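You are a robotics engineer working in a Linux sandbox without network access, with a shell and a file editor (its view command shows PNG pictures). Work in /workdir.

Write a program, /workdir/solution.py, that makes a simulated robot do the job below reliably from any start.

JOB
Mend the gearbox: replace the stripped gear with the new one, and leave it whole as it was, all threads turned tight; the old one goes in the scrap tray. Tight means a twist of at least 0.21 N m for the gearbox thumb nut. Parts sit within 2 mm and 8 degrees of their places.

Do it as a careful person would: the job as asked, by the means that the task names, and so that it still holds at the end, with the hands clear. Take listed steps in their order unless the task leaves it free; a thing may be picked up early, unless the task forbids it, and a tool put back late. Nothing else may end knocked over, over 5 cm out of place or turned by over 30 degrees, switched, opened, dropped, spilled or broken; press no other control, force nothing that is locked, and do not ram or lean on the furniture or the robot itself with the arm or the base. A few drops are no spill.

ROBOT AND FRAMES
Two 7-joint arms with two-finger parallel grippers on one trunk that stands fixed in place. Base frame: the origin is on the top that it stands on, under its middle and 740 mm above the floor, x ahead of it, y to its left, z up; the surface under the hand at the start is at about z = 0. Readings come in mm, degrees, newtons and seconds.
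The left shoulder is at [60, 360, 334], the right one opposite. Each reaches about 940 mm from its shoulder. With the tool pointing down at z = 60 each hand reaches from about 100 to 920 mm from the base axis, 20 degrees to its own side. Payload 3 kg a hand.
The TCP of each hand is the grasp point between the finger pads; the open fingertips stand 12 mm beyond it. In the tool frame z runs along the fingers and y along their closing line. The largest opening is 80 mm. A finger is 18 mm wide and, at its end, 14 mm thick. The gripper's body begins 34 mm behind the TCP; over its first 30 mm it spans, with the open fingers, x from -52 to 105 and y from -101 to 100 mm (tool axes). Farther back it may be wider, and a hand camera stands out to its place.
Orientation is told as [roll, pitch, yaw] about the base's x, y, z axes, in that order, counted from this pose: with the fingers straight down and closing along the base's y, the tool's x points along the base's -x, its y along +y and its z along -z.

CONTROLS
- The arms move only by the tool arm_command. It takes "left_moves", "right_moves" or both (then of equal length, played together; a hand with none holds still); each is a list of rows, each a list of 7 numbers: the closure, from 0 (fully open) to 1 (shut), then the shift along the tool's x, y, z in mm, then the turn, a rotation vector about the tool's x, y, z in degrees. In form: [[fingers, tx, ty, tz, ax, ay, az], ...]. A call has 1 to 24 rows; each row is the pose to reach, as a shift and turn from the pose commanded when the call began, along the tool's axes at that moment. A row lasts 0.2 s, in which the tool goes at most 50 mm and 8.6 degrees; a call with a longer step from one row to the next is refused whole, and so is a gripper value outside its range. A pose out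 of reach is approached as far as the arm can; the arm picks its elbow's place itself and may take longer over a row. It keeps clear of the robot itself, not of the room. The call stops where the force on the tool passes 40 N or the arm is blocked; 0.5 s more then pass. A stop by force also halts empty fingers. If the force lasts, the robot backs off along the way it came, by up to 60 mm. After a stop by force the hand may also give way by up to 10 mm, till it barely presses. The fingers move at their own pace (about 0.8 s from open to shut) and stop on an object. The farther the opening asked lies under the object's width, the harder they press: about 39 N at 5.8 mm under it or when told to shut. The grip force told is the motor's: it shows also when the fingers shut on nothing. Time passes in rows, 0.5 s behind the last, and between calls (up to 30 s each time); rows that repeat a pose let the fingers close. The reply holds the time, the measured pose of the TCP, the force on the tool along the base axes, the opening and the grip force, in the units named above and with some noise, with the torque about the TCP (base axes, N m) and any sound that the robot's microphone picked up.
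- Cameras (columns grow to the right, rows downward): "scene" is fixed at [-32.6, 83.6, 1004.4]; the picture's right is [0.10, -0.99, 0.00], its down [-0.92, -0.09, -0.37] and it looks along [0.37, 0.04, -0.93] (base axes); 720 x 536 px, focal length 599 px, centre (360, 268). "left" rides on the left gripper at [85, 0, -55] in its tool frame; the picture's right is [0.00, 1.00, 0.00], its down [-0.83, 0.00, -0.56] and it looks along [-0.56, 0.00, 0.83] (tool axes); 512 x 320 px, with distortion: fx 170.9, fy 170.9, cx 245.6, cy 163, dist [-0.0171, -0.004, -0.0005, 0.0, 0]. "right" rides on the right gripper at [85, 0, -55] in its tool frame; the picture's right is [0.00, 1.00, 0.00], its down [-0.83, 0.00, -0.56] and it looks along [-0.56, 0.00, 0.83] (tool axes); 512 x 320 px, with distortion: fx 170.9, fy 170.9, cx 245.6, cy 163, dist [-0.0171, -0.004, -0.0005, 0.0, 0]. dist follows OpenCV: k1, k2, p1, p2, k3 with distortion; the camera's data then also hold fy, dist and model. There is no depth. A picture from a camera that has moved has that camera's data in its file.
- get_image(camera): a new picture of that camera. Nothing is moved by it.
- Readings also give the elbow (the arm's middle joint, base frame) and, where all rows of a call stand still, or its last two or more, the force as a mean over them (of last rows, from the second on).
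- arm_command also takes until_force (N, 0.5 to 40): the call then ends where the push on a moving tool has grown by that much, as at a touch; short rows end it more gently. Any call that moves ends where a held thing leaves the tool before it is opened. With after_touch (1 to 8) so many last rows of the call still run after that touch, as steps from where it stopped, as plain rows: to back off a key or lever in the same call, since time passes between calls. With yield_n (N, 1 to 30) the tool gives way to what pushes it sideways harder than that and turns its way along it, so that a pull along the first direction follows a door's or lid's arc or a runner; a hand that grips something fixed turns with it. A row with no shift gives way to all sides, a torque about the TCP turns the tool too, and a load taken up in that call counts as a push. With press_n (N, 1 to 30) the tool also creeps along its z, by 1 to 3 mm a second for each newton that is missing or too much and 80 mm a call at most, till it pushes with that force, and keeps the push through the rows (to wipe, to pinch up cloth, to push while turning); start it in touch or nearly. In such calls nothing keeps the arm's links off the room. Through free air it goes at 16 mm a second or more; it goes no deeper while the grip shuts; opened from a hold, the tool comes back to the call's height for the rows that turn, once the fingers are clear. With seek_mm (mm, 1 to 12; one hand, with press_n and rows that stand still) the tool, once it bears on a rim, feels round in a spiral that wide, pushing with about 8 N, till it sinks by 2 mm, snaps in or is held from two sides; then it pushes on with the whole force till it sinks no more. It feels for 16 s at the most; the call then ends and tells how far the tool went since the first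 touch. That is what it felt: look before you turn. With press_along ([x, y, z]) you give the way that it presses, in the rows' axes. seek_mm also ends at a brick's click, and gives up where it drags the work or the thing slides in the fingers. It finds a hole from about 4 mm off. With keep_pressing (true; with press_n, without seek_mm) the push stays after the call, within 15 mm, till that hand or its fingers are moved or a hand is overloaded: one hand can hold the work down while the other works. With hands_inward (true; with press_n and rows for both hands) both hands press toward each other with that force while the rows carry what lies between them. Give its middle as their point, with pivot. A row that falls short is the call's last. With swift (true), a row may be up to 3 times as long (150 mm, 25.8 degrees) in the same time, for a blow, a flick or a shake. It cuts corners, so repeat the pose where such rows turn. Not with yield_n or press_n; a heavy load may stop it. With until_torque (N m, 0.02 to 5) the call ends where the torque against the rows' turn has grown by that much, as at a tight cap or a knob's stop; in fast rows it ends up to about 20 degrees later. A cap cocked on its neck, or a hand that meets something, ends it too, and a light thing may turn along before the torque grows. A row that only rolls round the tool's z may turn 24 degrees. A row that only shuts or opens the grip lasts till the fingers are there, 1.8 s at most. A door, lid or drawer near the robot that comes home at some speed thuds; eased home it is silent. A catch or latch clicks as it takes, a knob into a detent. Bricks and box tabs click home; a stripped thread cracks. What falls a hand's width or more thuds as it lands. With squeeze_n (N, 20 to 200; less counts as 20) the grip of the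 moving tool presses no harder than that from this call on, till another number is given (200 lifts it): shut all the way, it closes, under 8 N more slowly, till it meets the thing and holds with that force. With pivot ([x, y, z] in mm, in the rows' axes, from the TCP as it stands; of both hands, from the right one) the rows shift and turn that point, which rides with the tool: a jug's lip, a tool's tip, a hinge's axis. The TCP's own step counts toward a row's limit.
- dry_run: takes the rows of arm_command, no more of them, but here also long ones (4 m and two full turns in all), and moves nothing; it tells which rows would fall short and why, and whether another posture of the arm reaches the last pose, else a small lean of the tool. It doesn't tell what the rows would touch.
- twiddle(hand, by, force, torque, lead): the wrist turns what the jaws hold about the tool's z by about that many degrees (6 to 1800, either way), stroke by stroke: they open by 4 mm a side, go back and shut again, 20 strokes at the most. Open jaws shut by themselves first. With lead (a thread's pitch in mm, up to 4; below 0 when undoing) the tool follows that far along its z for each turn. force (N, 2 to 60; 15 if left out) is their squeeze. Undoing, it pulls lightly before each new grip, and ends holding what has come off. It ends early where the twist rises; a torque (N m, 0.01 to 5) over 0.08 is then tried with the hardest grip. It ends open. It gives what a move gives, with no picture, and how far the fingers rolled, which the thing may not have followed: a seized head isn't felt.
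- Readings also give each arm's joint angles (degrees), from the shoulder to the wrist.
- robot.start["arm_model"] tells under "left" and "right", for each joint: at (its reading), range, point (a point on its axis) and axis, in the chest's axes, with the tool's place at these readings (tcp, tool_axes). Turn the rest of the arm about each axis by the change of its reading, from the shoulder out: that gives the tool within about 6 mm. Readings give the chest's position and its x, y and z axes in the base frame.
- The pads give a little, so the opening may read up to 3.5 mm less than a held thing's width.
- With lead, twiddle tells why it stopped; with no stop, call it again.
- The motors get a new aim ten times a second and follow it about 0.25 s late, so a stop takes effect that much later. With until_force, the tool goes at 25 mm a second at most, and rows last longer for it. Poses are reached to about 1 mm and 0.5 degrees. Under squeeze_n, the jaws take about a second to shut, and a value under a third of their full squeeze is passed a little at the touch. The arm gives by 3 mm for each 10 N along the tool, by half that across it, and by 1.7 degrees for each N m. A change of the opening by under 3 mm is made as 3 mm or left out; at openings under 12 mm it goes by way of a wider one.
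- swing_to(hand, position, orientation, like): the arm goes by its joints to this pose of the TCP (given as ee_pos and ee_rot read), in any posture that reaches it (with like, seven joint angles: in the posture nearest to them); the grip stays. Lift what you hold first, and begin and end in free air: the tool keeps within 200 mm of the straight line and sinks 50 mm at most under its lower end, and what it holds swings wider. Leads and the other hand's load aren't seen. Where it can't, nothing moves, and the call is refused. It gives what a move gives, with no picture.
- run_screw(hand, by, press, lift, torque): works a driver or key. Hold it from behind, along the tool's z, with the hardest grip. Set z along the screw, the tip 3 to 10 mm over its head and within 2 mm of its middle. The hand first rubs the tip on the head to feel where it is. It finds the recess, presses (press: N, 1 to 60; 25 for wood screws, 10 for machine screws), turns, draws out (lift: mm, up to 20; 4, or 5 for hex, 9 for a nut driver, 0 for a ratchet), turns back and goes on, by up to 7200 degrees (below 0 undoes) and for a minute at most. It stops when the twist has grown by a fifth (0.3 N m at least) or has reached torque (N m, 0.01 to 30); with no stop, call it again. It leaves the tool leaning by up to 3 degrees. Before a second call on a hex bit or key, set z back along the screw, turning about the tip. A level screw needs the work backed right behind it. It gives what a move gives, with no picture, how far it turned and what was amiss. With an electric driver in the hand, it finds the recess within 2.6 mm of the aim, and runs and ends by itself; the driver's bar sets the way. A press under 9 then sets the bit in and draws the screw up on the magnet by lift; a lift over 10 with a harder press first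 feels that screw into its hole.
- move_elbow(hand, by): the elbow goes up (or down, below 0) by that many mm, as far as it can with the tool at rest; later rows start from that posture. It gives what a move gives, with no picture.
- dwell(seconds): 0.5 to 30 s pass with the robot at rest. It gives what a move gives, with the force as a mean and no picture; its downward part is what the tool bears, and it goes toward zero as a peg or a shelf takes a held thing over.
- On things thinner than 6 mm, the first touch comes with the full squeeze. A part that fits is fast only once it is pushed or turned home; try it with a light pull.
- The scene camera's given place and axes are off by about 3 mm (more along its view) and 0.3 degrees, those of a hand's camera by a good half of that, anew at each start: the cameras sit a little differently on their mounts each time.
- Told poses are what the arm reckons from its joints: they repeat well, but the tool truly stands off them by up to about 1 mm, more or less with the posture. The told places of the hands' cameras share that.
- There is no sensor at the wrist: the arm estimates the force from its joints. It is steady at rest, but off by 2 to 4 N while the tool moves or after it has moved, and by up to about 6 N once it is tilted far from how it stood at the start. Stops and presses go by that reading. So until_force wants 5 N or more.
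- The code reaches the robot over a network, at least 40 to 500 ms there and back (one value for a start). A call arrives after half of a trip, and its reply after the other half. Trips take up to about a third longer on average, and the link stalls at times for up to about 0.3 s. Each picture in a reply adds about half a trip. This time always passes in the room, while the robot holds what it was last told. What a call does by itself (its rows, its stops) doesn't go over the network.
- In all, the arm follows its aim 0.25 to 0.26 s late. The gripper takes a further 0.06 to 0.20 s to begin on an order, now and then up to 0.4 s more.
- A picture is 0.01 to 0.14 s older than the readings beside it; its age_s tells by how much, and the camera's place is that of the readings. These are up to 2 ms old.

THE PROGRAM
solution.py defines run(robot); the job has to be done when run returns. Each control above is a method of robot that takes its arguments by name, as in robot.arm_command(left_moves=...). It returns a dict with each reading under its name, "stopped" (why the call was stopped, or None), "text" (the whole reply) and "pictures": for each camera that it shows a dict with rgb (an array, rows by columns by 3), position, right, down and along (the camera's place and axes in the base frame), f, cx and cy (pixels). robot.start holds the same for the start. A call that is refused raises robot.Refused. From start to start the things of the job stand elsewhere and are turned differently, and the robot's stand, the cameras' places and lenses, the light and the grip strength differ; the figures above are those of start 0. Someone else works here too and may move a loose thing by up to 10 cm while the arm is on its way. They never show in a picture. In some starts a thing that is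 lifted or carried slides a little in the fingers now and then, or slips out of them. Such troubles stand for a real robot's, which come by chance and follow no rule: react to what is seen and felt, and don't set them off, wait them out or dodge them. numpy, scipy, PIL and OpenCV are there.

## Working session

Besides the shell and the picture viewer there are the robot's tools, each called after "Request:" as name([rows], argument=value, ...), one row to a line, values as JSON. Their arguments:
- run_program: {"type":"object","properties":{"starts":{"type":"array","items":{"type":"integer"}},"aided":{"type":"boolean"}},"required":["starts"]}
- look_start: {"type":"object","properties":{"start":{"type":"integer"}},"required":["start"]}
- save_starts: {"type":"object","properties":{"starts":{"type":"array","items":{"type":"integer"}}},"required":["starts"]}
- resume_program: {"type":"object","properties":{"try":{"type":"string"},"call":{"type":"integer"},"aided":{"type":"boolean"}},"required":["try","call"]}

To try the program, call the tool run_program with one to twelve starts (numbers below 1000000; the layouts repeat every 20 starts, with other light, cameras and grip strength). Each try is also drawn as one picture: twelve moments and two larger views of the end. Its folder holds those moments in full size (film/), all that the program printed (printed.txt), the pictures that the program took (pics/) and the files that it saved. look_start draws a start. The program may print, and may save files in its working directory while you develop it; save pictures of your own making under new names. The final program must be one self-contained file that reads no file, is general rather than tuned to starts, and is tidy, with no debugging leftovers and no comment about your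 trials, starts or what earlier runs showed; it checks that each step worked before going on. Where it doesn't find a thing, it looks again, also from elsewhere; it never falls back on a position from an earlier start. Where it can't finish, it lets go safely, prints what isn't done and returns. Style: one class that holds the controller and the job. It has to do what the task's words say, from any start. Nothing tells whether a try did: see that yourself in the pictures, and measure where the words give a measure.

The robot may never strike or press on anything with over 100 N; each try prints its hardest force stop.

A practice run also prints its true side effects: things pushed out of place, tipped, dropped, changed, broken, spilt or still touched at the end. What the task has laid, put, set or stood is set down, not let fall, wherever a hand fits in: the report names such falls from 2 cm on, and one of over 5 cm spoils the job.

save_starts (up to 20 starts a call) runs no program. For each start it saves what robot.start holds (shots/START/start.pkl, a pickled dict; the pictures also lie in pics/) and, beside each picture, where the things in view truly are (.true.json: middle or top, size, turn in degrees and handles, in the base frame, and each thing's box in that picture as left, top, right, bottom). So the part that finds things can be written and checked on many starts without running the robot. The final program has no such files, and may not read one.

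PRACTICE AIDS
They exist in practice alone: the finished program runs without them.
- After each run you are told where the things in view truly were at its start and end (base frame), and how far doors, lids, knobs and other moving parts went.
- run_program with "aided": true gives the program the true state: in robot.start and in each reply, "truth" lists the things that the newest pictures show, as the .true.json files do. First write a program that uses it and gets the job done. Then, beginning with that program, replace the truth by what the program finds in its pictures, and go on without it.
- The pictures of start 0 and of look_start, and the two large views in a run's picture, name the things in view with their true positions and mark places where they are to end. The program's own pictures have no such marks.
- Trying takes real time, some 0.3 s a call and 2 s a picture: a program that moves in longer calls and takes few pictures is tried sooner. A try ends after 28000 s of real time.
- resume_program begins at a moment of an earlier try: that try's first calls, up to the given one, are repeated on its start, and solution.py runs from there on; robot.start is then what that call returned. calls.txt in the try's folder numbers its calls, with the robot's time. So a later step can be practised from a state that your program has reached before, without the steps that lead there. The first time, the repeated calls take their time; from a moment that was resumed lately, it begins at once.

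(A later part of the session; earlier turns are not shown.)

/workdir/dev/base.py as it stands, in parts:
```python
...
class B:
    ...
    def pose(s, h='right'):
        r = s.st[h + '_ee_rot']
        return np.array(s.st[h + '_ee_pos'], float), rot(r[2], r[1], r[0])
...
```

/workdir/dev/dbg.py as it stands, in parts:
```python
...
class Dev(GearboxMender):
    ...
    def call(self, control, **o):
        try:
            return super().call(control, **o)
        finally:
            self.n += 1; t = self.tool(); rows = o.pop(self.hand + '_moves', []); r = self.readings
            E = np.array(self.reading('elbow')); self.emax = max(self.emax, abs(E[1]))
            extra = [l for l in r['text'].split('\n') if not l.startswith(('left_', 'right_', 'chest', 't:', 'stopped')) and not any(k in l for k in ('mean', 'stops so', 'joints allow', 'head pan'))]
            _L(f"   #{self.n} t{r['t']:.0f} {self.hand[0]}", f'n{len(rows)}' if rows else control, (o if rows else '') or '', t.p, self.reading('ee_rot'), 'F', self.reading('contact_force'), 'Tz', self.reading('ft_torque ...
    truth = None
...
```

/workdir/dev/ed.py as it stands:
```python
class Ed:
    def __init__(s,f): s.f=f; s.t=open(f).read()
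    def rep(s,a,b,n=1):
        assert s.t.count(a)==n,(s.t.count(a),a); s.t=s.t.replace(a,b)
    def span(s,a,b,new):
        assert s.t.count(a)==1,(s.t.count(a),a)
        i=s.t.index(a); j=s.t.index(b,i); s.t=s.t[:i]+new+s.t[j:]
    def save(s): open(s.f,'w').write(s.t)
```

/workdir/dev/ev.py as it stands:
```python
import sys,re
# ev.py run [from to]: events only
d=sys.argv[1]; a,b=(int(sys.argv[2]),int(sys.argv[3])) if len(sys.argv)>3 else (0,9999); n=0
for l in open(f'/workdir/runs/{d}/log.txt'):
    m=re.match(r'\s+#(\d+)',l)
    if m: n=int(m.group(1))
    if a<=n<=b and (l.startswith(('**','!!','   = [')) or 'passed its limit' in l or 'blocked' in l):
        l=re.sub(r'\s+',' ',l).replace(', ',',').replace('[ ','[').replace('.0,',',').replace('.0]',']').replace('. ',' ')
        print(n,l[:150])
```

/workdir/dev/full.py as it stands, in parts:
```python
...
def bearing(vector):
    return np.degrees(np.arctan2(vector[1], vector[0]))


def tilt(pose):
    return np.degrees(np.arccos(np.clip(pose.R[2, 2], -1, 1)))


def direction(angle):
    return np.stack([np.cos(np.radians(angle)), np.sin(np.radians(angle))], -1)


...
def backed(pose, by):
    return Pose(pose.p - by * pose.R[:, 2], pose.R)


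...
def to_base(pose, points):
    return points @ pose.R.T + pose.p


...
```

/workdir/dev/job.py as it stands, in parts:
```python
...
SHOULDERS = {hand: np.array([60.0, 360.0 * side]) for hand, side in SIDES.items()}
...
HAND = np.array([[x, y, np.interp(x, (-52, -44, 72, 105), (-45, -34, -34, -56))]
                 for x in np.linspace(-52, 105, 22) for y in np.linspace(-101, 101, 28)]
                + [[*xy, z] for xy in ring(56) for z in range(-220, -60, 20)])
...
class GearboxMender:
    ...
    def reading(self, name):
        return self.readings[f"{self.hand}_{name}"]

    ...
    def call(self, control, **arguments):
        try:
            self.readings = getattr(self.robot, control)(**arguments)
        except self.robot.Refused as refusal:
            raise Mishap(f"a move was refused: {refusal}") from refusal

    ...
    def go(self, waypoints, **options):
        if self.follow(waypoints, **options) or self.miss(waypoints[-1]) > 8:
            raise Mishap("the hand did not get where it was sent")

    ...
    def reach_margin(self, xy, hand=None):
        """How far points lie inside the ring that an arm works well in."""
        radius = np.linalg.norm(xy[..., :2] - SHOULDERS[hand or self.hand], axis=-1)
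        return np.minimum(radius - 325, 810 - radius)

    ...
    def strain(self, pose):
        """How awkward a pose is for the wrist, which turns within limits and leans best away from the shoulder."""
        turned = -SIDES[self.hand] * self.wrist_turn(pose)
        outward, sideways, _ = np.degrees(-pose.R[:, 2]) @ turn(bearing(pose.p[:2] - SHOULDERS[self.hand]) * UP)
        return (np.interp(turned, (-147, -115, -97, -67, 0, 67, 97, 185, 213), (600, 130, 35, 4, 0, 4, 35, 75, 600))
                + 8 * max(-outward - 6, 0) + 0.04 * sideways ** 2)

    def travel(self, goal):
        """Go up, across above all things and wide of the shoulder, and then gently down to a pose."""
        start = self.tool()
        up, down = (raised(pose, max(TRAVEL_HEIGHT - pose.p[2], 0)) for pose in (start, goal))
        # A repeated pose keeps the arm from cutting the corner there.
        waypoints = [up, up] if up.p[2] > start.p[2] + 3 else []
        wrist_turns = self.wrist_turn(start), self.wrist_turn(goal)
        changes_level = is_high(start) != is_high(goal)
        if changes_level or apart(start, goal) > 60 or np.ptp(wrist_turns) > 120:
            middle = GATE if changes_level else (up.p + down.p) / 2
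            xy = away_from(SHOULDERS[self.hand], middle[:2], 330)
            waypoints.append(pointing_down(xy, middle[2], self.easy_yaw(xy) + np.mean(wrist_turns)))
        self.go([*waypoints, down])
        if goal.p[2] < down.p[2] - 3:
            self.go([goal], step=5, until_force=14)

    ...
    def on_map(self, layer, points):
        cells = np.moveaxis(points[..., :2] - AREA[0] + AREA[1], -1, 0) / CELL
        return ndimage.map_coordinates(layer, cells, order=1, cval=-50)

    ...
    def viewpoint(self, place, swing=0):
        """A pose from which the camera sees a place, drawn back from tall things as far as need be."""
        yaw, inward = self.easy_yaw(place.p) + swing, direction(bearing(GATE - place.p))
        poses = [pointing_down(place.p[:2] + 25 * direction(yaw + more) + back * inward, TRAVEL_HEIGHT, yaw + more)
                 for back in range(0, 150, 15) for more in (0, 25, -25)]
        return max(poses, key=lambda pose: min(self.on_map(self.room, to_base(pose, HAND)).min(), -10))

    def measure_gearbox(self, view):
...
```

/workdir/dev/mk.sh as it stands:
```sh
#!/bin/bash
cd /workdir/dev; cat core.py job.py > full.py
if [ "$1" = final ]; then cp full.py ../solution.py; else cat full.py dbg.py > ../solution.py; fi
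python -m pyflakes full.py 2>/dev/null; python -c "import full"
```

```bash
cd /workdir/dev; cat > e30.py <<'EOF'
from ed import Ed
e=Ed('job.py')
e.rep("np.minimum(radius - 325, 810 - radius)","np.minimum(radius - 325, 790 - radius)")
e.rep('''        """How awkward a pose is for the wrist, which turns within limits and leans best away from the shoulder."""''',
'''        """How awkward a pose is for the wrist: it turns within limits, and leans best away from the shoulder."""''')
e.rep('''                + 8 * max(-outward - 6, 0) + 0.04 * sideways ** 2)
''','''                + 8 * max(-outward - 6, 0) + 0.04 * sideways ** 2 + 5 * max(-self.reach_margin(backed(pose, 220).p), 0))

    def raise_elbow(self):
        """Bring the elbow back to the top if it has swung out, where it could meet a wall."""
        tool, shoulder = self.tool(), SHOULDERS[self.hand]
        sideways = direction(bearing(tool.p[:2] - shoulder) + 90) @ (self.reading("elbow")[:2] - shoulder)
        if abs(sideways) > 90 and tilt(tool) > 170:
            self.call("move_elbow", hand=self.hand, by=200)
''')
e.rep('''        self.go([*waypoints, down])
''','''        self.go([*waypoints, down])
        self.raise_elbow()
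''')
e.rep('''        """A pose from which the camera sees a place, drawn back from tall things as far as need be."""''',
'''        """A pose from which the camera sees a place, drawn back from tall things and into reach as far as need be."""''')
e.rep('''        return max(poses, key=lambda pose: min(self.on_map(self.room, to_base(pose, HAND)).min(), -10))''',
'''        return max(poses, key=lambda pose: min(self.on_map(self.room, to_base(pose, HAND)).min(), -10)
                   + min(self.reach_margin(pose.p), -5))''')
e.save()
EOF
python e30.py; sed -i "s/'Ey %.0f' % E\[1\]/'Ey %.0f lat %.0f' % (E[1], direction(bearing(t.p[:2] - SHOULDERS[self.hand]) + 90) @ (E[:2] - SHOULDERS[self.hand]))/" dbg.py; sed -i "s/self.emax = max(self.emax, abs(E\[1\]))/self.emax = max(self.emax, E[1])/" dbg.py; ./mk.sh
```

```text
(no output)
```

Request:
run_program(starts=[64,68,56,51,53,49,42,43,46,47,41,57])

```text
start 64: the program ran to its end; ended at 488 s after 241 calls; force stops 0; side effects: none; picture: runs/025_start64/film.png
truly, at the start (base frame, mm): gearbox body middle [310.0, -142.0, 42.0], turned -81.0 degrees; camera platform middle [316.0, -182.0, 57.0], turned -81.0 degrees; new gear middle [339.0, -355.0, 15.0], turned -81.0 degrees; bridge bar middle [308.0, -131.0, 66.0], turned -81.0 degrees; gearbox thumb nut middle [308.0, -131.0, 77.0], turned -81.0 degrees; stripped gear middle [310.0, -130.0, 51.0], turned -81.0 degrees; pan scrap top [344.0, 127.0, 4.0], turned -108.0 degrees; gearbox leaflet middle [545.0, -18.0, 133.0], turned -91.0 degrees; spares tray middle [377.0, -375.0, 6.0], turned -81.0 degrees; scrap tray middle [344.0, 127.0, 15.0], turned -108.0 degrees
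truly, at the end (base frame, mm): gearbox body middle [308.0, -142.0, 42.0], turned -80.0 degrees; camera platform middle [315.0, -182.0, 57.0], turned -77.0 degrees; new gear middle [306.0, -130.0, 51.0], turned -51.0 degrees; bridge bar middle [306.0, -130.0, 66.0], turned -80.0 degrees; gearbox thumb nut middle [306.0, -130.0, 77.0], turned -136.0 degrees; stripped gear middle [342.0, 124.0, 15.0], turned -136.0 degrees; pan scrap top [344.0, 127.0, 4.0], turned -108.0 degrees
The gearbox is mended.
t 488.0 calls 241 emax 358.0 twists [-0.06, -0.06, 0.06, -0.09, -0.03, 0.56, 0.45, 0.38]

start 68: the program ran to its end; ended at 422 s after 253 calls; force stops 0; side effects: none; picture: runs/025_start68/film.png
truly, at the start (base frame, mm): gearbox body middle [253.0, 83.0, 42.0], turned -107.0 degrees; camera platform middle [241.0, 45.0, 57.0], turned -107.0 degrees; bridge bar middle [256.0, 95.0, 66.0], turned -107.0 degrees; gearbox thumb nut middle [256.0, 95.0, 77.0], turned -107.0 degrees; stripped gear middle [258.0, 94.0, 51.0], turned -107.0 degrees; pan scrap top [375.0, 280.0, 4.0], turned -93.0 degrees; gearbox leaflet middle [630.0, 97.0, 133.0], turned -91.0 degrees; scrap tray middle [375.0, 280.0, 15.0], turned -93.0 degrees; spares tray middle [335.0, -190.0, 6.0], turned -90.0 degrees
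truly, at the end (base frame, mm): gearbox body middle [252.0, 84.0, 42.0], turned -107.0 degrees; camera platform middle [241.0, 46.0, 57.0], turned -108.0 degrees; new gear middle [256.0, 96.0, 51.0], turned -92.0 degrees; bridge bar middle [256.0, 96.0, 66.0], turned -107.0 degrees; gearbox thumb nut middle [256.0, 96.0, 77.0], turned 87.0 degrees; stripped gear middle [379.0, 277.0, 15.0], turned -136.0 degrees; pan scrap top [375.0, 280.0, 4.0], turned -93.0 degrees
Trying again: the stripped gear has slipped out of the fingers.
The gearbox is mended.
t 421.8 calls 253 emax 355.2 twists [0.03, 0.27, 0.15, 0.16, 0.53, 0.32, 0.32, 0.45]

start 56: the program ran to its end; ended at 404 s after 230 calls; force stops 0; side effects: none; picture: runs/025_start56/film.png
truly, at the start (base frame, mm): gearbox body middle [305.0, 100.0, 42.0], turned -90.0 degrees; camera platform middle [305.0, 60.0, 57.0], turned -90.0 degrees; new gear middle [300.0, -115.0, 15.0], turned -90.0 degrees; bridge bar middle [305.0, 112.0, 66.0], turned -90.0 degrees; gearbox thumb nut middle [305.0, 112.0, 77.0], turned -90.0 degrees; stripped gear middle [307.0, 112.0, 51.0], turned -90.0 degrees; pan scrap top [339.0, 366.0, 4.0], turned -92.0 degrees; gearbox leaflet middle [577.0, 56.0, 133.0], turned -85.0 degrees; scrap tray middle [339.0, 366.0, 15.0], turned -92.0 degrees; spares tray middle [335.0, -140.0, 6.0], turned -90.0 degrees
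truly, at the end (base frame, mm): gearbox body middle [305.0, 100.0, 42.0], turned -90.0 degrees; camera platform middle [305.0, 60.0, 57.0], turned -90.0 degrees; new gear middle [305.0, 112.0, 51.0], turned -91.0 degrees; bridge bar middle [304.0, 112.0, 66.0], turned -90.0 degrees; gearbox thumb nut middle [305.0, 112.0, 77.0], turned 167.0 degrees; stripped gear middle [340.0, 358.0, 15.0], turned -135.0 degrees; pan scrap top [339.0, 366.0, 4.0], turned -92.0 degrees
The gearbox is mended.
t 403.6 calls 230 emax 352.9 twists [-0.1, -0.12, -0.15, 0.03, 0.1, 0.35, 0.4, 0.41]

start 51: the program ran to its end; ended at 448 s after 256 calls; force stops 1, the hardest at 40 N; side effects: none; picture: runs/025_start51/film.png
truly, at the start (base frame, mm): gearbox body middle [231.0, 140.0, 42.0], turned -105.0 degrees; camera platform middle [221.0, 101.0, 57.0], turned -105.0 degrees; new gear middle [300.0, -115.0, 15.0], turned -90.0 degrees; bridge bar middle [235.0, 151.0, 66.0], turned -105.0 degrees; gearbox thumb nut middle [235.0, 151.0, 77.0], turned -105.0 degrees; stripped gear middle [236.0, 151.0, 51.0], turned -105.0 degrees; pan scrap top [367.0, 333.0, 4.0], turned -96.0 degrees; gearbox leaflet middle [589.0, 71.0, 133.0], turned -100.0 degrees; scrap tray middle [367.0, 333.0, 15.0], turned -96.0 degrees; spares tray middle [335.0, -140.0, 6.0], turned -90.0 degrees
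truly, at the end (base frame, mm): gearbox body middle [231.0, 140.0, 42.0], turned -105.0 degrees; camera platform middle [221.0, 101.0, 57.0], turned -107.0 degrees; new gear middle [235.0, 151.0, 51.0], turned -44.0 degrees; bridge bar middle [235.0, 151.0, 66.0], turned -105.0 degrees; gearbox thumb nut middle [234.0, 152.0, 77.0], turned -2.0 degrees; stripped gear middle [367.0, 327.0, 15.0], turned -136.0 degrees; pan scrap top [367.0, 333.0, 4.0], turned -96.0 degrees
Trying again: the fingers did not close well on the bridge bar.
The gearbox is mended.
t 448.3 calls 256 emax 356.1 twists [0.25, 0.49, 0.39, 0.31, 0.27, 0.1, 0.24, 0.35]

start 53: the program ran to its end; ended at 507 s after 246 calls; force stops 0; side effects: none; picture: runs/025_start53/film.png
truly, at the start (base frame, mm): gearbox body middle [284.0, -69.0, 42.0], turned -137.0 degrees; camera platform middle [255.0, -96.0, 57.0], turned -137.0 degrees; new gear middle [343.0, -335.0, 15.0], turned -85.0 degrees; bridge bar middle [292.0, -60.0, 66.0], turned -137.0 degrees; gearbox thumb nut middle [292.0, -60.0, 77.0], turned -137.0 degrees; stripped gear middle [294.0, -62.0, 51.0], turned -137.0 degrees; pan scrap top [391.0, 138.0, 4.0], turned -64.0 degrees; gearbox leaflet middle [620.0, -111.0, 133.0], turned -89.0 degrees; spares tray middle [380.0, -356.0, 6.0], turned -85.0 degrees; scrap tray middle [391.0, 138.0, 15.0], turned -64.0 degrees
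truly, at the end (base frame, mm): gearbox body middle [284.0, -69.0, 42.0], turned -137.0 degrees; camera platform middle [255.0, -96.0, 57.0], turned -135.0 degrees; new gear middle [293.0, -60.0, 51.0], turned -108.0 degrees; bridge bar middle [293.0, -61.0, 66.0], turned -137.0 degrees; gearbox thumb nut middle [293.0, -61.0, 77.0], turned -97.0 degrees; stripped gear middle [391.0, 138.0, 15.0], turned -167.0 degrees; pan scrap top [391.0, 138.0, 4.0], turned -64.0 degrees
Trying again: the thumb nut has slipped out of the fingers.
The gearbox is mended.
t 507.0 calls 246 emax 358.0 twists [-0.06, -0.16, 0.03, 0.01, 0.06, 0.46, 0.41, 0.32]

start 49: the program ran to its end; ended at 427 s after 231 calls; force stops 0; side effects: none; picture: runs/025_start49/film.png
truly, at the start (base frame, mm): gearbox body middle [192.0, 80.0, 42.0], turned -113.0 degrees; camera platform middle [176.0, 43.0, 57.0], turned -113.0 degrees; new gear middle [250.0, -165.0, 15.0], turned -90.0 degrees; bridge bar middle [196.0, 91.0, 66.0], turned -113.0 degrees; gearbox thumb nut middle [196.0, 91.0, 77.0], turned -113.0 degrees; stripped gear middle [198.0, 91.0, 51.0], turned -113.0 degrees; pan scrap top [335.0, 312.0, 4.0], turned -90.0 degrees; gearbox leaflet middle [566.0, 53.0, 133.0], turned -89.0 degrees; scrap tray middle [335.0, 312.0, 15.0], turned -90.0 degrees
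truly, at the end (base frame, mm): gearbox body middle [192.0, 80.0, 42.0], turned -114.0 degrees; camera platform middle [176.0, 43.0, 57.0], turned -115.0 degrees; new gear middle [197.0, 91.0, 51.0], turned -7.0 degrees; bridge bar middle [197.0, 91.0, 66.0], turned -114.0 degrees; gearbox thumb nut middle [196.0, 91.0, 77.0], turned 116.0 degrees; stripped gear middle [336.0, 309.0, 15.0], turned -136.0 degrees; pan scrap top [335.0, 312.0, 4.0], turned -90.0 degrees
The gearbox is mended.
t 426.9 calls 231 emax 359.2 twists [-0.03, 0.01, 0.15, 0.14, 0.26, 0.36, 0.36, 0.59]

start 42: the program ran to its end; ended at 519 s after 265 calls; force stops 0; side effects: none; picture: runs/025_start42/film.png
truly, at the start (base frame, mm): gearbox body middle [305.0, -100.0, 42.0], turned -90.0 degrees; camera platform middle [305.0, -140.0, 57.0], turned -90.0 degrees; new gear middle [300.0, -315.0, 15.0], turned -90.0 degrees; bridge bar middle [305.0, -88.0, 66.0], turned -90.0 degrees; gearbox thumb nut middle [305.0, -88.0, 77.0], turned -90.0 degrees; stripped gear middle [307.0, -88.0, 51.0], turned -90.0 degrees; pan scrap top [333.0, 135.0, 4.0], turned -91.0 degrees; gearbox leaflet middle [552.0, 20.0, 133.0], turned -81.0 degrees; spares tray middle [335.0, -340.0, 6.0], turned -90.0 degrees; scrap tray middle [333.0, 135.0, 15.0], turned -91.0 degrees
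truly, at the end (base frame, mm): gearbox body middle [304.0, -100.0, 42.0], turned -90.0 degrees; camera platform middle [305.0, -140.0, 57.0], turned -89.0 degrees; new gear middle [304.0, -88.0, 51.0], turned 0.0 degrees; bridge bar middle [305.0, -88.0, 66.0], turned -89.0 degrees; gearbox thumb nut middle [304.0, -88.0, 77.0], turned 15.0 degrees; stripped gear middle [332.0, 128.0, 15.0], turned 164.0 degrees; pan scrap top [333.0, 135.0, 4.0], turned -91.0 degrees
Trying again: the gearbox is not where it was.
The gearbox is mended.
t 519.3 calls 265 emax 359.9 twists [-0.03, -0.15, -0.07, -0.02, 0.38, 0.39, 0.35, 0.26]

start 43: the program ran to its end; ended at 492 s after 237 calls; force stops 0; side effects: none; picture: runs/025_start43/film.png
truly, at the start (base frame, mm): gearbox body middle [200.0, 1.0, 42.0], turned -105.0 degrees; camera platform middle [189.0, -37.0, 57.0], turned -105.0 degrees; new gear middle [250.0, -265.0, 15.0], turned -90.0 degrees; bridge bar middle [203.0, 13.0, 66.0], turned -105.0 degrees; gearbox thumb nut middle [203.0, 13.0, 77.0], turned -105.0 degrees; stripped gear middle [204.0, 12.0, 51.0], turned -105.0 degrees; pan scrap top [286.0, 199.0, 4.0], turned -96.0 degrees; gearbox leaflet middle [538.0, 5.0, 133.0], turned -95.0 degrees; scrap tray middle [286.0, 199.0, 15.0], turned -96.0 degrees; spares tray middle [285.0, -290.0, 6.0], turned -90.0 degrees
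truly, at the end (base frame, mm): gearbox body middle [200.0, 1.0, 42.0], turned -105.0 degrees; camera platform middle [189.0, -38.0, 57.0], turned -105.0 degrees; new gear middle [203.0, 13.0, 51.0], turned -76.0 degrees; bridge bar middle [203.0, 13.0, 66.0], turned -105.0 degrees; gearbox thumb nut middle [203.0, 13.0, 77.0], turned 130.0 degrees; stripped gear middle [285.0, 193.0, 15.0], turned -136.0 degrees; pan scrap top [286.0, 199.0, 4.0], turned -96.0 degrees
The gearbox is mended.
t 492.2 calls 237 emax 360.1 twists [0.08, 0.19, 0.19, 0.25, 0.29, 0.39, 0.4, 0.6]

start 46: the program ran to its end; ended at 681 s after 398 calls; force stops 0; side effects: none; picture: runs/025_start46/film.png
truly, at the start (base frame, mm): gearbox body middle [255.0, -50.0, 42.0], turned -90.0 degrees; camera platform middle [255.0, -90.0, 57.0], turned -90.0 degrees; new gear middle [250.0, -265.0, 15.0], turned -90.0 degrees; bridge bar middle [255.0, -38.0, 66.0], turned -90.0 degrees; gearbox thumb nut middle [255.0, -38.0, 77.0], turned -90.0 degrees; stripped gear middle [257.0, -38.0, 51.0], turned -90.0 degrees; pan scrap top [319.0, 211.0, 4.0], turned -77.0 degrees; gearbox leaflet middle [545.0, 66.0, 133.0], turned -87.0 degrees; scrap tray middle [319.0, 211.0, 15.0], turned -77.0 degrees
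truly, at the end (base frame, mm): gearbox body middle [252.0, -51.0, 42.0], turned -89.0 degrees; camera platform middle [252.0, -92.0, 57.0], turned -90.0 degrees; new gear middle [252.0, -39.0, 51.0], turned 1.0 degrees; bridge bar middle [252.0, -39.0, 66.0], turned -89.0 degrees; gearbox thumb nut middle [252.0, -39.0, 77.0], turned -16.0 degrees; stripped gear middle [317.0, 211.0, 15.0], turned 180.0 degrees; pan scrap top [319.0, 212.0, 4.0], turned -77.0 degrees; gearbox leaflet middle [545.0, 66.0, 133.0], turned -87.0 degrees; spares tray middle [285.0, -290.0, 6.0], turned -90.0 degrees; scrap tray middle [319.0, 212.0, 15.0], turned -77.0 degrees
Trying again: the gearbox is not where it was.
Trying again: the thumb nut is not to be seen.
Trying again: the thumb nut is stuck.
Trying again: the thumb nut is stuck.
Trying again: the thumb nut is stuck.
ABORT the gearbox is not where it was
t 680.8 calls 398 emax 357.0 twists [0.61, 0.56, 0.48, 0.42, 0.33, 0.52, 0.87, 0.82]

start 47: the program ran to its end; ended at 448 s after 255 calls; force stops 0; side effects: none; picture: runs/025_start47/film.png
truly, at the start (base frame, mm): gearbox body middle [305.0, 0.0, 42.0], turned -90.0 degrees; camera platform middle [305.0, -40.0, 57.0], turned -90.0 degrees; new gear middle [300.0, -215.0, 15.0], turned -90.0 degrees; bridge bar middle [305.0, 12.0, 66.0], turned -90.0 degrees; gearbox thumb nut middle [305.0, 12.0, 77.0], turned -90.0 degrees; stripped gear middle [307.0, 12.0, 51.0], turned -90.0 degrees; pan scrap top [363.0, 246.0, 4.0], turned -61.0 degrees; gearbox leaflet middle [587.0, -70.0, 133.0], turned -95.0 degrees; scrap tray middle [363.0, 246.0, 15.0], turned -61.0 degrees; spares tray middle [335.0, -240.0, 6.0], turned -90.0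 degrees
truly, at the end (base frame, mm): gearbox body middle [305.0, 0.0, 42.0], turned -90.0 degrees; camera platform middle [305.0, -40.0, 57.0], turned -90.0 degrees; new gear middle [305.0, 12.0, 51.0], turned -75.0 degrees; bridge bar middle [305.0, 12.0, 66.0], turned -90.0 degrees; gearbox thumb nut middle [305.0, 12.0, 77.0], turned -9.0 degrees; stripped gear middle [365.0, 244.0, 15.0], turned -135.0 degrees; pan scrap top [363.0, 246.0, 4.0], turned -61.0 degrees
The gearbox is mended.
t 447.6 calls 255 emax 359.0 twists [-0.12, 0.42, 0.29, 0.19, 0.23, 0.54, 0.5, 0.57]

start 41: the program ran to its end; ended at 450 s after 235 calls; force stops 0; side effects: none; picture: runs/025_start41/film.png
truly, at the start (base frame, mm): gearbox body middle [312.0, 3.0, 42.0], turned -88.0 degrees; camera platform middle [314.0, -37.0, 57.0], turned -88.0 degrees; new gear middle [314.0, -212.0, 15.0], turned -88.0 degrees; bridge bar middle [312.0, 15.0, 66.0], turned -88.0 degrees; gearbox thumb nut middle [312.0, 15.0, 77.0], turned -88.0 degrees; stripped gear middle [313.0, 15.0, 51.0], turned -88.0 degrees; pan scrap top [386.0, 247.0, 4.0], turned -91.0 degrees; gearbox leaflet middle [580.0, 56.0, 133.0], turned -91.0 degrees; spares tray middle [350.0, -236.0, 6.0], turned -88.0 degrees; scrap tray middle [386.0, 247.0, 15.0], turned -91.0 degrees
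truly, at the end (base frame, mm): gearbox body middle [312.0, 4.0, 42.0], turned -88.0 degrees; camera platform middle [313.0, -37.0, 57.0], turned -88.0 degrees; new gear middle [311.0, 15.0, 51.0], turned -73.0 degrees; bridge bar middle [311.0, 15.0, 66.0], turned -88.0 degrees; gearbox thumb nut middle [311.0, 16.0, 77.0], turned 169.0 degrees; stripped gear middle [388.0, 241.0, 15.0], turned 146.0 degrees; pan scrap top [386.0, 247.0, 4.0], turned -91.0 degrees
The gearbox is mended.
t 450.3 calls 235 emax 358.0 twists [-0.05, -0.02, -0.03, -0.04, 0.25, 0.33, 0.35, 0.47]

start 57: the program ran to its end; ended at 589 s after 276 calls; force stops 0; side effects: none; picture: runs/025_start57/film.png
truly, at the start (base frame, mm): gearbox body middle [309.0, 16.0, 42.0], turned -118.0 degrees; camera platform middle [290.0, -19.0, 57.0], turned -118.0 degrees; new gear middle [320.0, -243.0, 15.0], turned -90.0 degrees; bridge bar middle [314.0, 27.0, 66.0], turned -118.0 degrees; gearbox thumb nut middle [314.0, 27.0, 77.0], turned -118.0 degrees; stripped gear middle [316.0, 26.0, 51.0], turned -118.0 degrees; pan scrap top [371.0, 270.0, 4.0], turned -80.0 degrees; scrap tray middle [371.0, 270.0, 15.0], turned -80.0 degrees; gearbox leaflet middle [615.0, 3.0, 133.0], turned -90.0 degrees; spares tray middle [355.0, -268.0, 6.0], turned -90.0 degrees
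truly, at the end (base frame, mm): gearbox body middle [309.0, 14.0, 42.0], turned -122.0 degrees; camera platform middle [287.0, -19.0, 57.0], turned -121.0 degrees; new gear middle [315.0, 25.0, 51.0], turned -107.0 degrees; bridge bar middle [315.0, 24.0, 66.0], turned -122.0 degrees; gearbox thumb nut middle [315.0, 25.0, 77.0], turned 86.0 degrees; stripped gear middle [370.0, 266.0, 15.0], turned -135.0 degrees; pan scrap top [371.0, 270.0, 4.0], turned -80.0 degrees
Trying again: the gearbox is not where it was.
Trying again: the gearbox is not where it was.
Trying again: the gearbox is not where it was.
The gearbox is mended.
t 588.5 calls 276 emax 358.9 twists [-0.07, -0.17, 0.02, -0.07, -0.06, 0.33, 0.57, 0.56]
```

```bash
cd /workdir; for s in 42 46 57 51 68 53; do echo == $s; python dev/ev.py 025_start$s | grep -v "= \[" ; done; for s in 42 46 57; do echo == $s; grep -n "fit gearbox" runs/025_start$s/log.txt | awk '{printf "%s ", $6}'; echo; done; echo; for s in 64 68 56 51 53 49 43 47 41; do grep -n "fit gearbox" runs/025_start$s/log.txt | awk '{printf "%s ", $6}'; echo; done
```

```text
== 42
141 !! MISHAP the gearbox is not where it was 
== 46
302 !! MISHAP the gearbox is not where it was 
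320 !! MISHAP the thumb nut is not to be seen 
361 !! MISHAP the thumb nut is stuck 
373 !! MISHAP the thumb nut is stuck 
385 !! MISHAP the thumb nut is stuck 
398 !! MISHAP the gearbox is not where it was 
== 57
137 !! MISHAP the gearbox is not where it was 
180 !! MISHAP the gearbox is not where it was 
252 !! MISHAP the gearbox is not where it was 
== 51
126  #126 t237 r n1 [390.1 180.1 12.4] [-0.1,0,14.7] F [0.5,0.3,-0.1] Tz -0.03 w 33.5 Ey -107 lat 33 stopped in row 1 (right hand): the force on the tool 
126 !! MISHAP the fingers did not close well on the bridge bar 
== 68
85 !! MISHAP the stripped gear has slipped out of the fingers 
== 53
163 !! MISHAP the thumb nut has slipped out of the fingers 
== 42
0.67 0.91 0.91 0.91 0.85 0.78 0.92 0.82 0.91 0.79 0.94 0.94 0.99 0.92 0.56 0.70 0.84 0.94 0.88 0.89 0.77 0.88 0.87 0.88 
== 46
0.64 0.92 0.92 0.98 0.86 0.80 0.92 0.81 0.92 0.81 0.97 0.97 0.92 0.91 0.66 0.80 0.64 0.67 0.62 0.82 0.74 0.59 0.58 0.64 0.84 0.60 0.71 0.88 0.62 0.78 0.53 0.71 0.94 0.88 0.93 0.00 0.00 0.00 0.00 0.00 0.00 0.00 0.60 
== 57
0.57 0.94 0.94 0.98 0.93 0.94 0.88 0.91 0.99 0.90 0.87 0.87 0.91 0.82 0.55 0.68 0.60 0.78 0.57 0.72 0.61 0.51 0.56 0.60 0.82 0.59 0.72 0.76 0.61 0.84 

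0.75 0.95 0.95 0.92 0.97 0.78 0.90 0.96 0.91 0.84 0.88 0.88 0.90 0.86 0.95 0.89 0.92 0.92 0.70 0.89 0.87 0.89 
0.67 0.94 0.94 0.98 0.89 0.85 0.97 0.88 0.96 0.87 0.99 0.87 0.96 0.96 0.97 0.92 0.89 0.92 0.86 0.90 0.86 0.90 0.85 0.91 
0.71 0.96 0.96 0.96 0.94 0.86 0.95 0.96 0.96 0.87 0.91 0.95 0.92 0.95 0.91 0.87 0.76 0.94 0.88 0.95 
0.77 0.91 0.91 0.96 0.91 0.76 0.95 0.86 0.95 0.82 0.77 0.93 0.85 0.96 0.81 0.81 0.76 0.96 0.87 0.95 
0.74 0.96 0.97 1.00 0.91 0.88 0.99 0.88 0.99 0.83 0.91 0.91 0.99 0.82 0.84 0.80 0.73 0.75 0.81 0.96 0.84 0.98 
0.62 0.91 0.91 0.93 0.93 0.84 0.96 0.91 0.94 0.88 0.97 0.88 0.87 0.91 0.91 0.92 0.80 0.90 0.92 0.89 
0.61 0.91 0.91 0.97 0.93 0.88 0.99 0.85 0.96 0.85 0.89 0.89 0.83 0.93 0.82 0.84 0.87 0.74 0.70 0.92 0.88 0.94 
0.54 0.93 0.93 0.97 0.89 0.83 0.95 0.91 0.94 0.83 0.94 0.94 0.96 0.97 0.84 0.92 0.83 0.90 0.65 0.92 0.89 0.94 
0.71 0.92 0.92 0.95 0.96 0.80 0.95 0.94 0.95 0.88 0.93 0.93 0.94 1.00 0.91 0.94 0.88 0.96 0.72 0.94 0.88 0.92 
```

```bash
cd /workdir; grep -n "fit gearbox\|calibrate\|!!" runs/025_start46/log.txt | sed -n '1,60p' | cut -c1-200 | sed -e 's/tilt 0.0//g'
```

```text
6:      fit gearbox 1 q 0.64 [253.2 -37.6   0. ] yaw 89.9  | from [255.  -37.5   0. ] yaw 90.0 
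13:> calibrate
20:      fit gearbox 3 q 0.92 [255.3 -38.1  -0. ] yaw 89.7  | from [253.2 -37.6   0. ] yaw 89.9  [-0.95, -0.44, -0.46, -0.21, -0.03, 0.01]
21:      fit gearbox 3 q 0.92 [255.3 -38.1  -0. ] yaw 89.7  | from [255.3 -38.1  -0. ] yaw 89.7  [-0.95, -0.45, -0.44, -0.21, -0.04, 0.01]
24:      fit gearbox 1 q 0.98 [255.3 -37.9  -0. ] yaw 89.7  | from [255.3 -38.1  -0. ] yaw 89.7 
34:      fit gearbox 1 q 0.86 [255.9 -38.   -0. ] yaw 89.7  | from [255.3 -37.9  -0. ] yaw 89.7 
68:      fit gearbox 1 q 0.80 [255.9 -37.4  -0. ] yaw 89.7  | from [255.9 -38.   -0. ] yaw 89.7 
92:      fit gearbox 1 q 0.92 [255.7 -37.9  -0. ] yaw 89.7  | from [255.9 -37.4  -0. ] yaw 89.7 
102:      fit gearbox 1 q 0.81 [255.6 -37.8  -0. ] yaw 89.6  | from [255.7 -37.9  -0. ] yaw 89.7 
128:      fit gearbox 1 q 0.92 [255.  -37.3  -0. ] yaw 89.6  | from [255.6 -37.8  -0. ] yaw 89.6 
145:      fit gearbox 1 q 0.81 [255.5 -37.2  -0. ] yaw 89.7  | from [255.  -37.3  -0. ] yaw 89.6 
172:> calibrate
179:      fit gearbox 3 q 0.97 [255.1 -38.1   0.7] yaw 89.7  | from [255.5 -37.2  -0. ] yaw 89.7  [-1.24, -1.37, 2.13, 0.03, -0.19, -0.09]
180:      fit gearbox 3 q 0.97 [255.1 -38.1   1.3] yaw 89.7  | from [255.1 -38.1   0.7] yaw 89.7  [-1.24, -1.05, 1.65, 0.02, -0.19, -0.09]
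211:      fit gearbox 1 q 0.92 [255.1 -37.9   1.3] yaw 89.7  | from [255.1 -38.1   1.3] yaw 89.7 
228:      fit gearbox 1 q 0.91 [255.1 -37.7   1.3] yaw 89.7  | from [255.1 -37.9   1.3] yaw 89.7 
264:      fit gearbox 1 q 0.66 [254.7 -37.4   1.3] yaw 89.7  | from [255.1 -37.7   1.3] yaw 89.7 
275:      fit gearbox 1 q 0.80 [255.7 -38.2   1.3] yaw 89.3  | from [254.7 -37.4   1.3] yaw 89.7 
305:      fit gearbox 1 q 0.64 [254.8 -37.7   1.3] yaw 89.8  | from [255.7 -38.2   1.3] yaw 89.3 
317:      fit gearbox 1 q 0.67 [254.7 -37.5   1.3] yaw 89.5  | from [254.8 -37.7   1.3] yaw 89.8 
344:      fit gearbox 1 q 0.62 [255.8 -38.1   1.3] yaw 88.5  | from [254.7 -37.5   1.3] yaw 89.5 
354:      fit gearbox 1 q 0.82 [255.4 -37.8   1.3] yaw 89.6  | from [255.8 -38.1   1.3] yaw 88.5 
363:      fit gearbox 1 q 0.74 [254.5 -37.7   1.3] yaw 89.9  | from [255.4 -37.8   1.3] yaw 89.6 
475:      fit gearbox 1 q 0.59 [254.9 -38.2   1.3] yaw 89.9  | from [254.5 -37.7   1.3] yaw 89.9 
479:      fit gearbox 1 q 0.58 [253.  -38.3   0. ] yaw 90.4  | from [255. -40.   0.] yaw 90.0 
480:!! MISHAP the gearbox is not where it was
487:      fit gearbox 1 q 0.64 [253.2 -38.6   0. ] yaw 90.2  | from [255. -40.   0.] yaw 90.0 
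490:      fit gearbox 1 q 0.84 [254.5 -38.    0. ] yaw 90.1 tilt 0.1 | from [253.2 -38.6   0. ] yaw 90.2 tilt 0.1
495:      fit gearbox 1 q 0.60 [253.2 -38.5   0. ] yaw 90.1  | from [255. -40.   0.] yaw 90.0 
498:      fit gearbox 1 q 0.71 [252.4 -38.3  -0. ] yaw 90.8  | from [252.5 -40.    0. ] yaw 90.0 
501:      fit gearbox 1 q 0.88 [255.1 -37.9  -0. ] yaw 90.0 tilt 0.2 | from [252.4 -38.3  -0. ] yaw 90.8 tilt 0.2
506:      fit gearbox 1 q 0.62 [252.9 -38.6   0. ] yaw 90.6  | from [255. -40.   0.] yaw 90.0 
509:      fit gearbox 1 q 0.78 [253.2 -38.6  -0. ] yaw 90.7  | from [255. -40.   0.] yaw 90.0 
512:      fit gearbox 1 q 0.53 [253.6 -39.3   0. ] yaw 90.0  | from [255. -40.   0.] yaw 90.0 
515:      fit gearbox 1 q 0.71 [254.2 -38.4   0. ] yaw 89.7  | from [255. -40.   0.] yaw 90.0 
516:!! MISHAP the thumb nut is not to be seen
522:      fit gearbox 1 q 0.94 [254.6 -37.9   0. ] yaw 90.1 tilt 1.5 | from [254.2 -38.4   0. ] yaw 89.7 tilt 1.5
531:      fit gearbox 1 q 0.88 [255.  -37.5  -0. ] yaw 90.1 tilt 2.7 | from [254.6 -37.9   0. ] yaw 90.1 tilt 2.7
557:      fit gearbox 1 q 0.93 [254.4 -38.3  -0. ] yaw 90.1 tilt 4.6 | from [255.  -37.5  -0. ] yaw 90.1 tilt 4.6
566:      fit gearbox 1 q 0.00 [254.4 -38.3  -0. ] yaw 90.1 tilt 8.0 | from [254.4 -38.3  -0. ] yaw 90.1 tilt 8.0
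584:!! MISHAP the thumb nut is stuck
591:      fit gearbox 1 q 0.00 [254.4 -38.3  -0. ] yaw 90.1 tilt 8.0 | from [254.4 -38.3  -0. ] yaw 90.1 tilt 8.0
611:!! MISHAP the thumb nut is stuck
618:      fit gearbox 1 q 0.00 [254.4 -38.3  -0. ] yaw 90.1 tilt 8.0 | from [254.4 -38.3  -0. ] yaw 90.1 tilt 8.0
638:!! MISHAP the thumb nut is stuck
645:      fit gearbox 1 q 0.00 [254.4 -38.3  -0. ] yaw 90.1 tilt 8.0 | from [254.4 -38.3  -0. ] yaw 90.1 tilt 8.0
651:      fit gearbox 1 q 0.00 [254.4 -38.3  -0. ] yaw 90.1 tilt 8.0 | from [254.4 -38.3  -0. ] yaw 90.1 tilt 8.0
657:      fit gearbox 1 q 0.00 [254.4 -38.3  -0. ] yaw 90.1 tilt 8.0 | from [254.4 -38.3  -0. ] yaw 90.1 tilt 8.0
705:      fit gearbox 1 q 0.00 [254.4 -38.3  -0. ] yaw 90.1 tilt 8.0 | from [254.4 -38.3  -0. ] yaw 90.1 tilt 8.0
709:      fit gearbox 1 q 0.60 [250.5 -39.8   0. ] yaw 90.3  | from [252.5 -40.    0. ] yaw 90.0 
710:!! MISHAP the gearbox is not where it was
```

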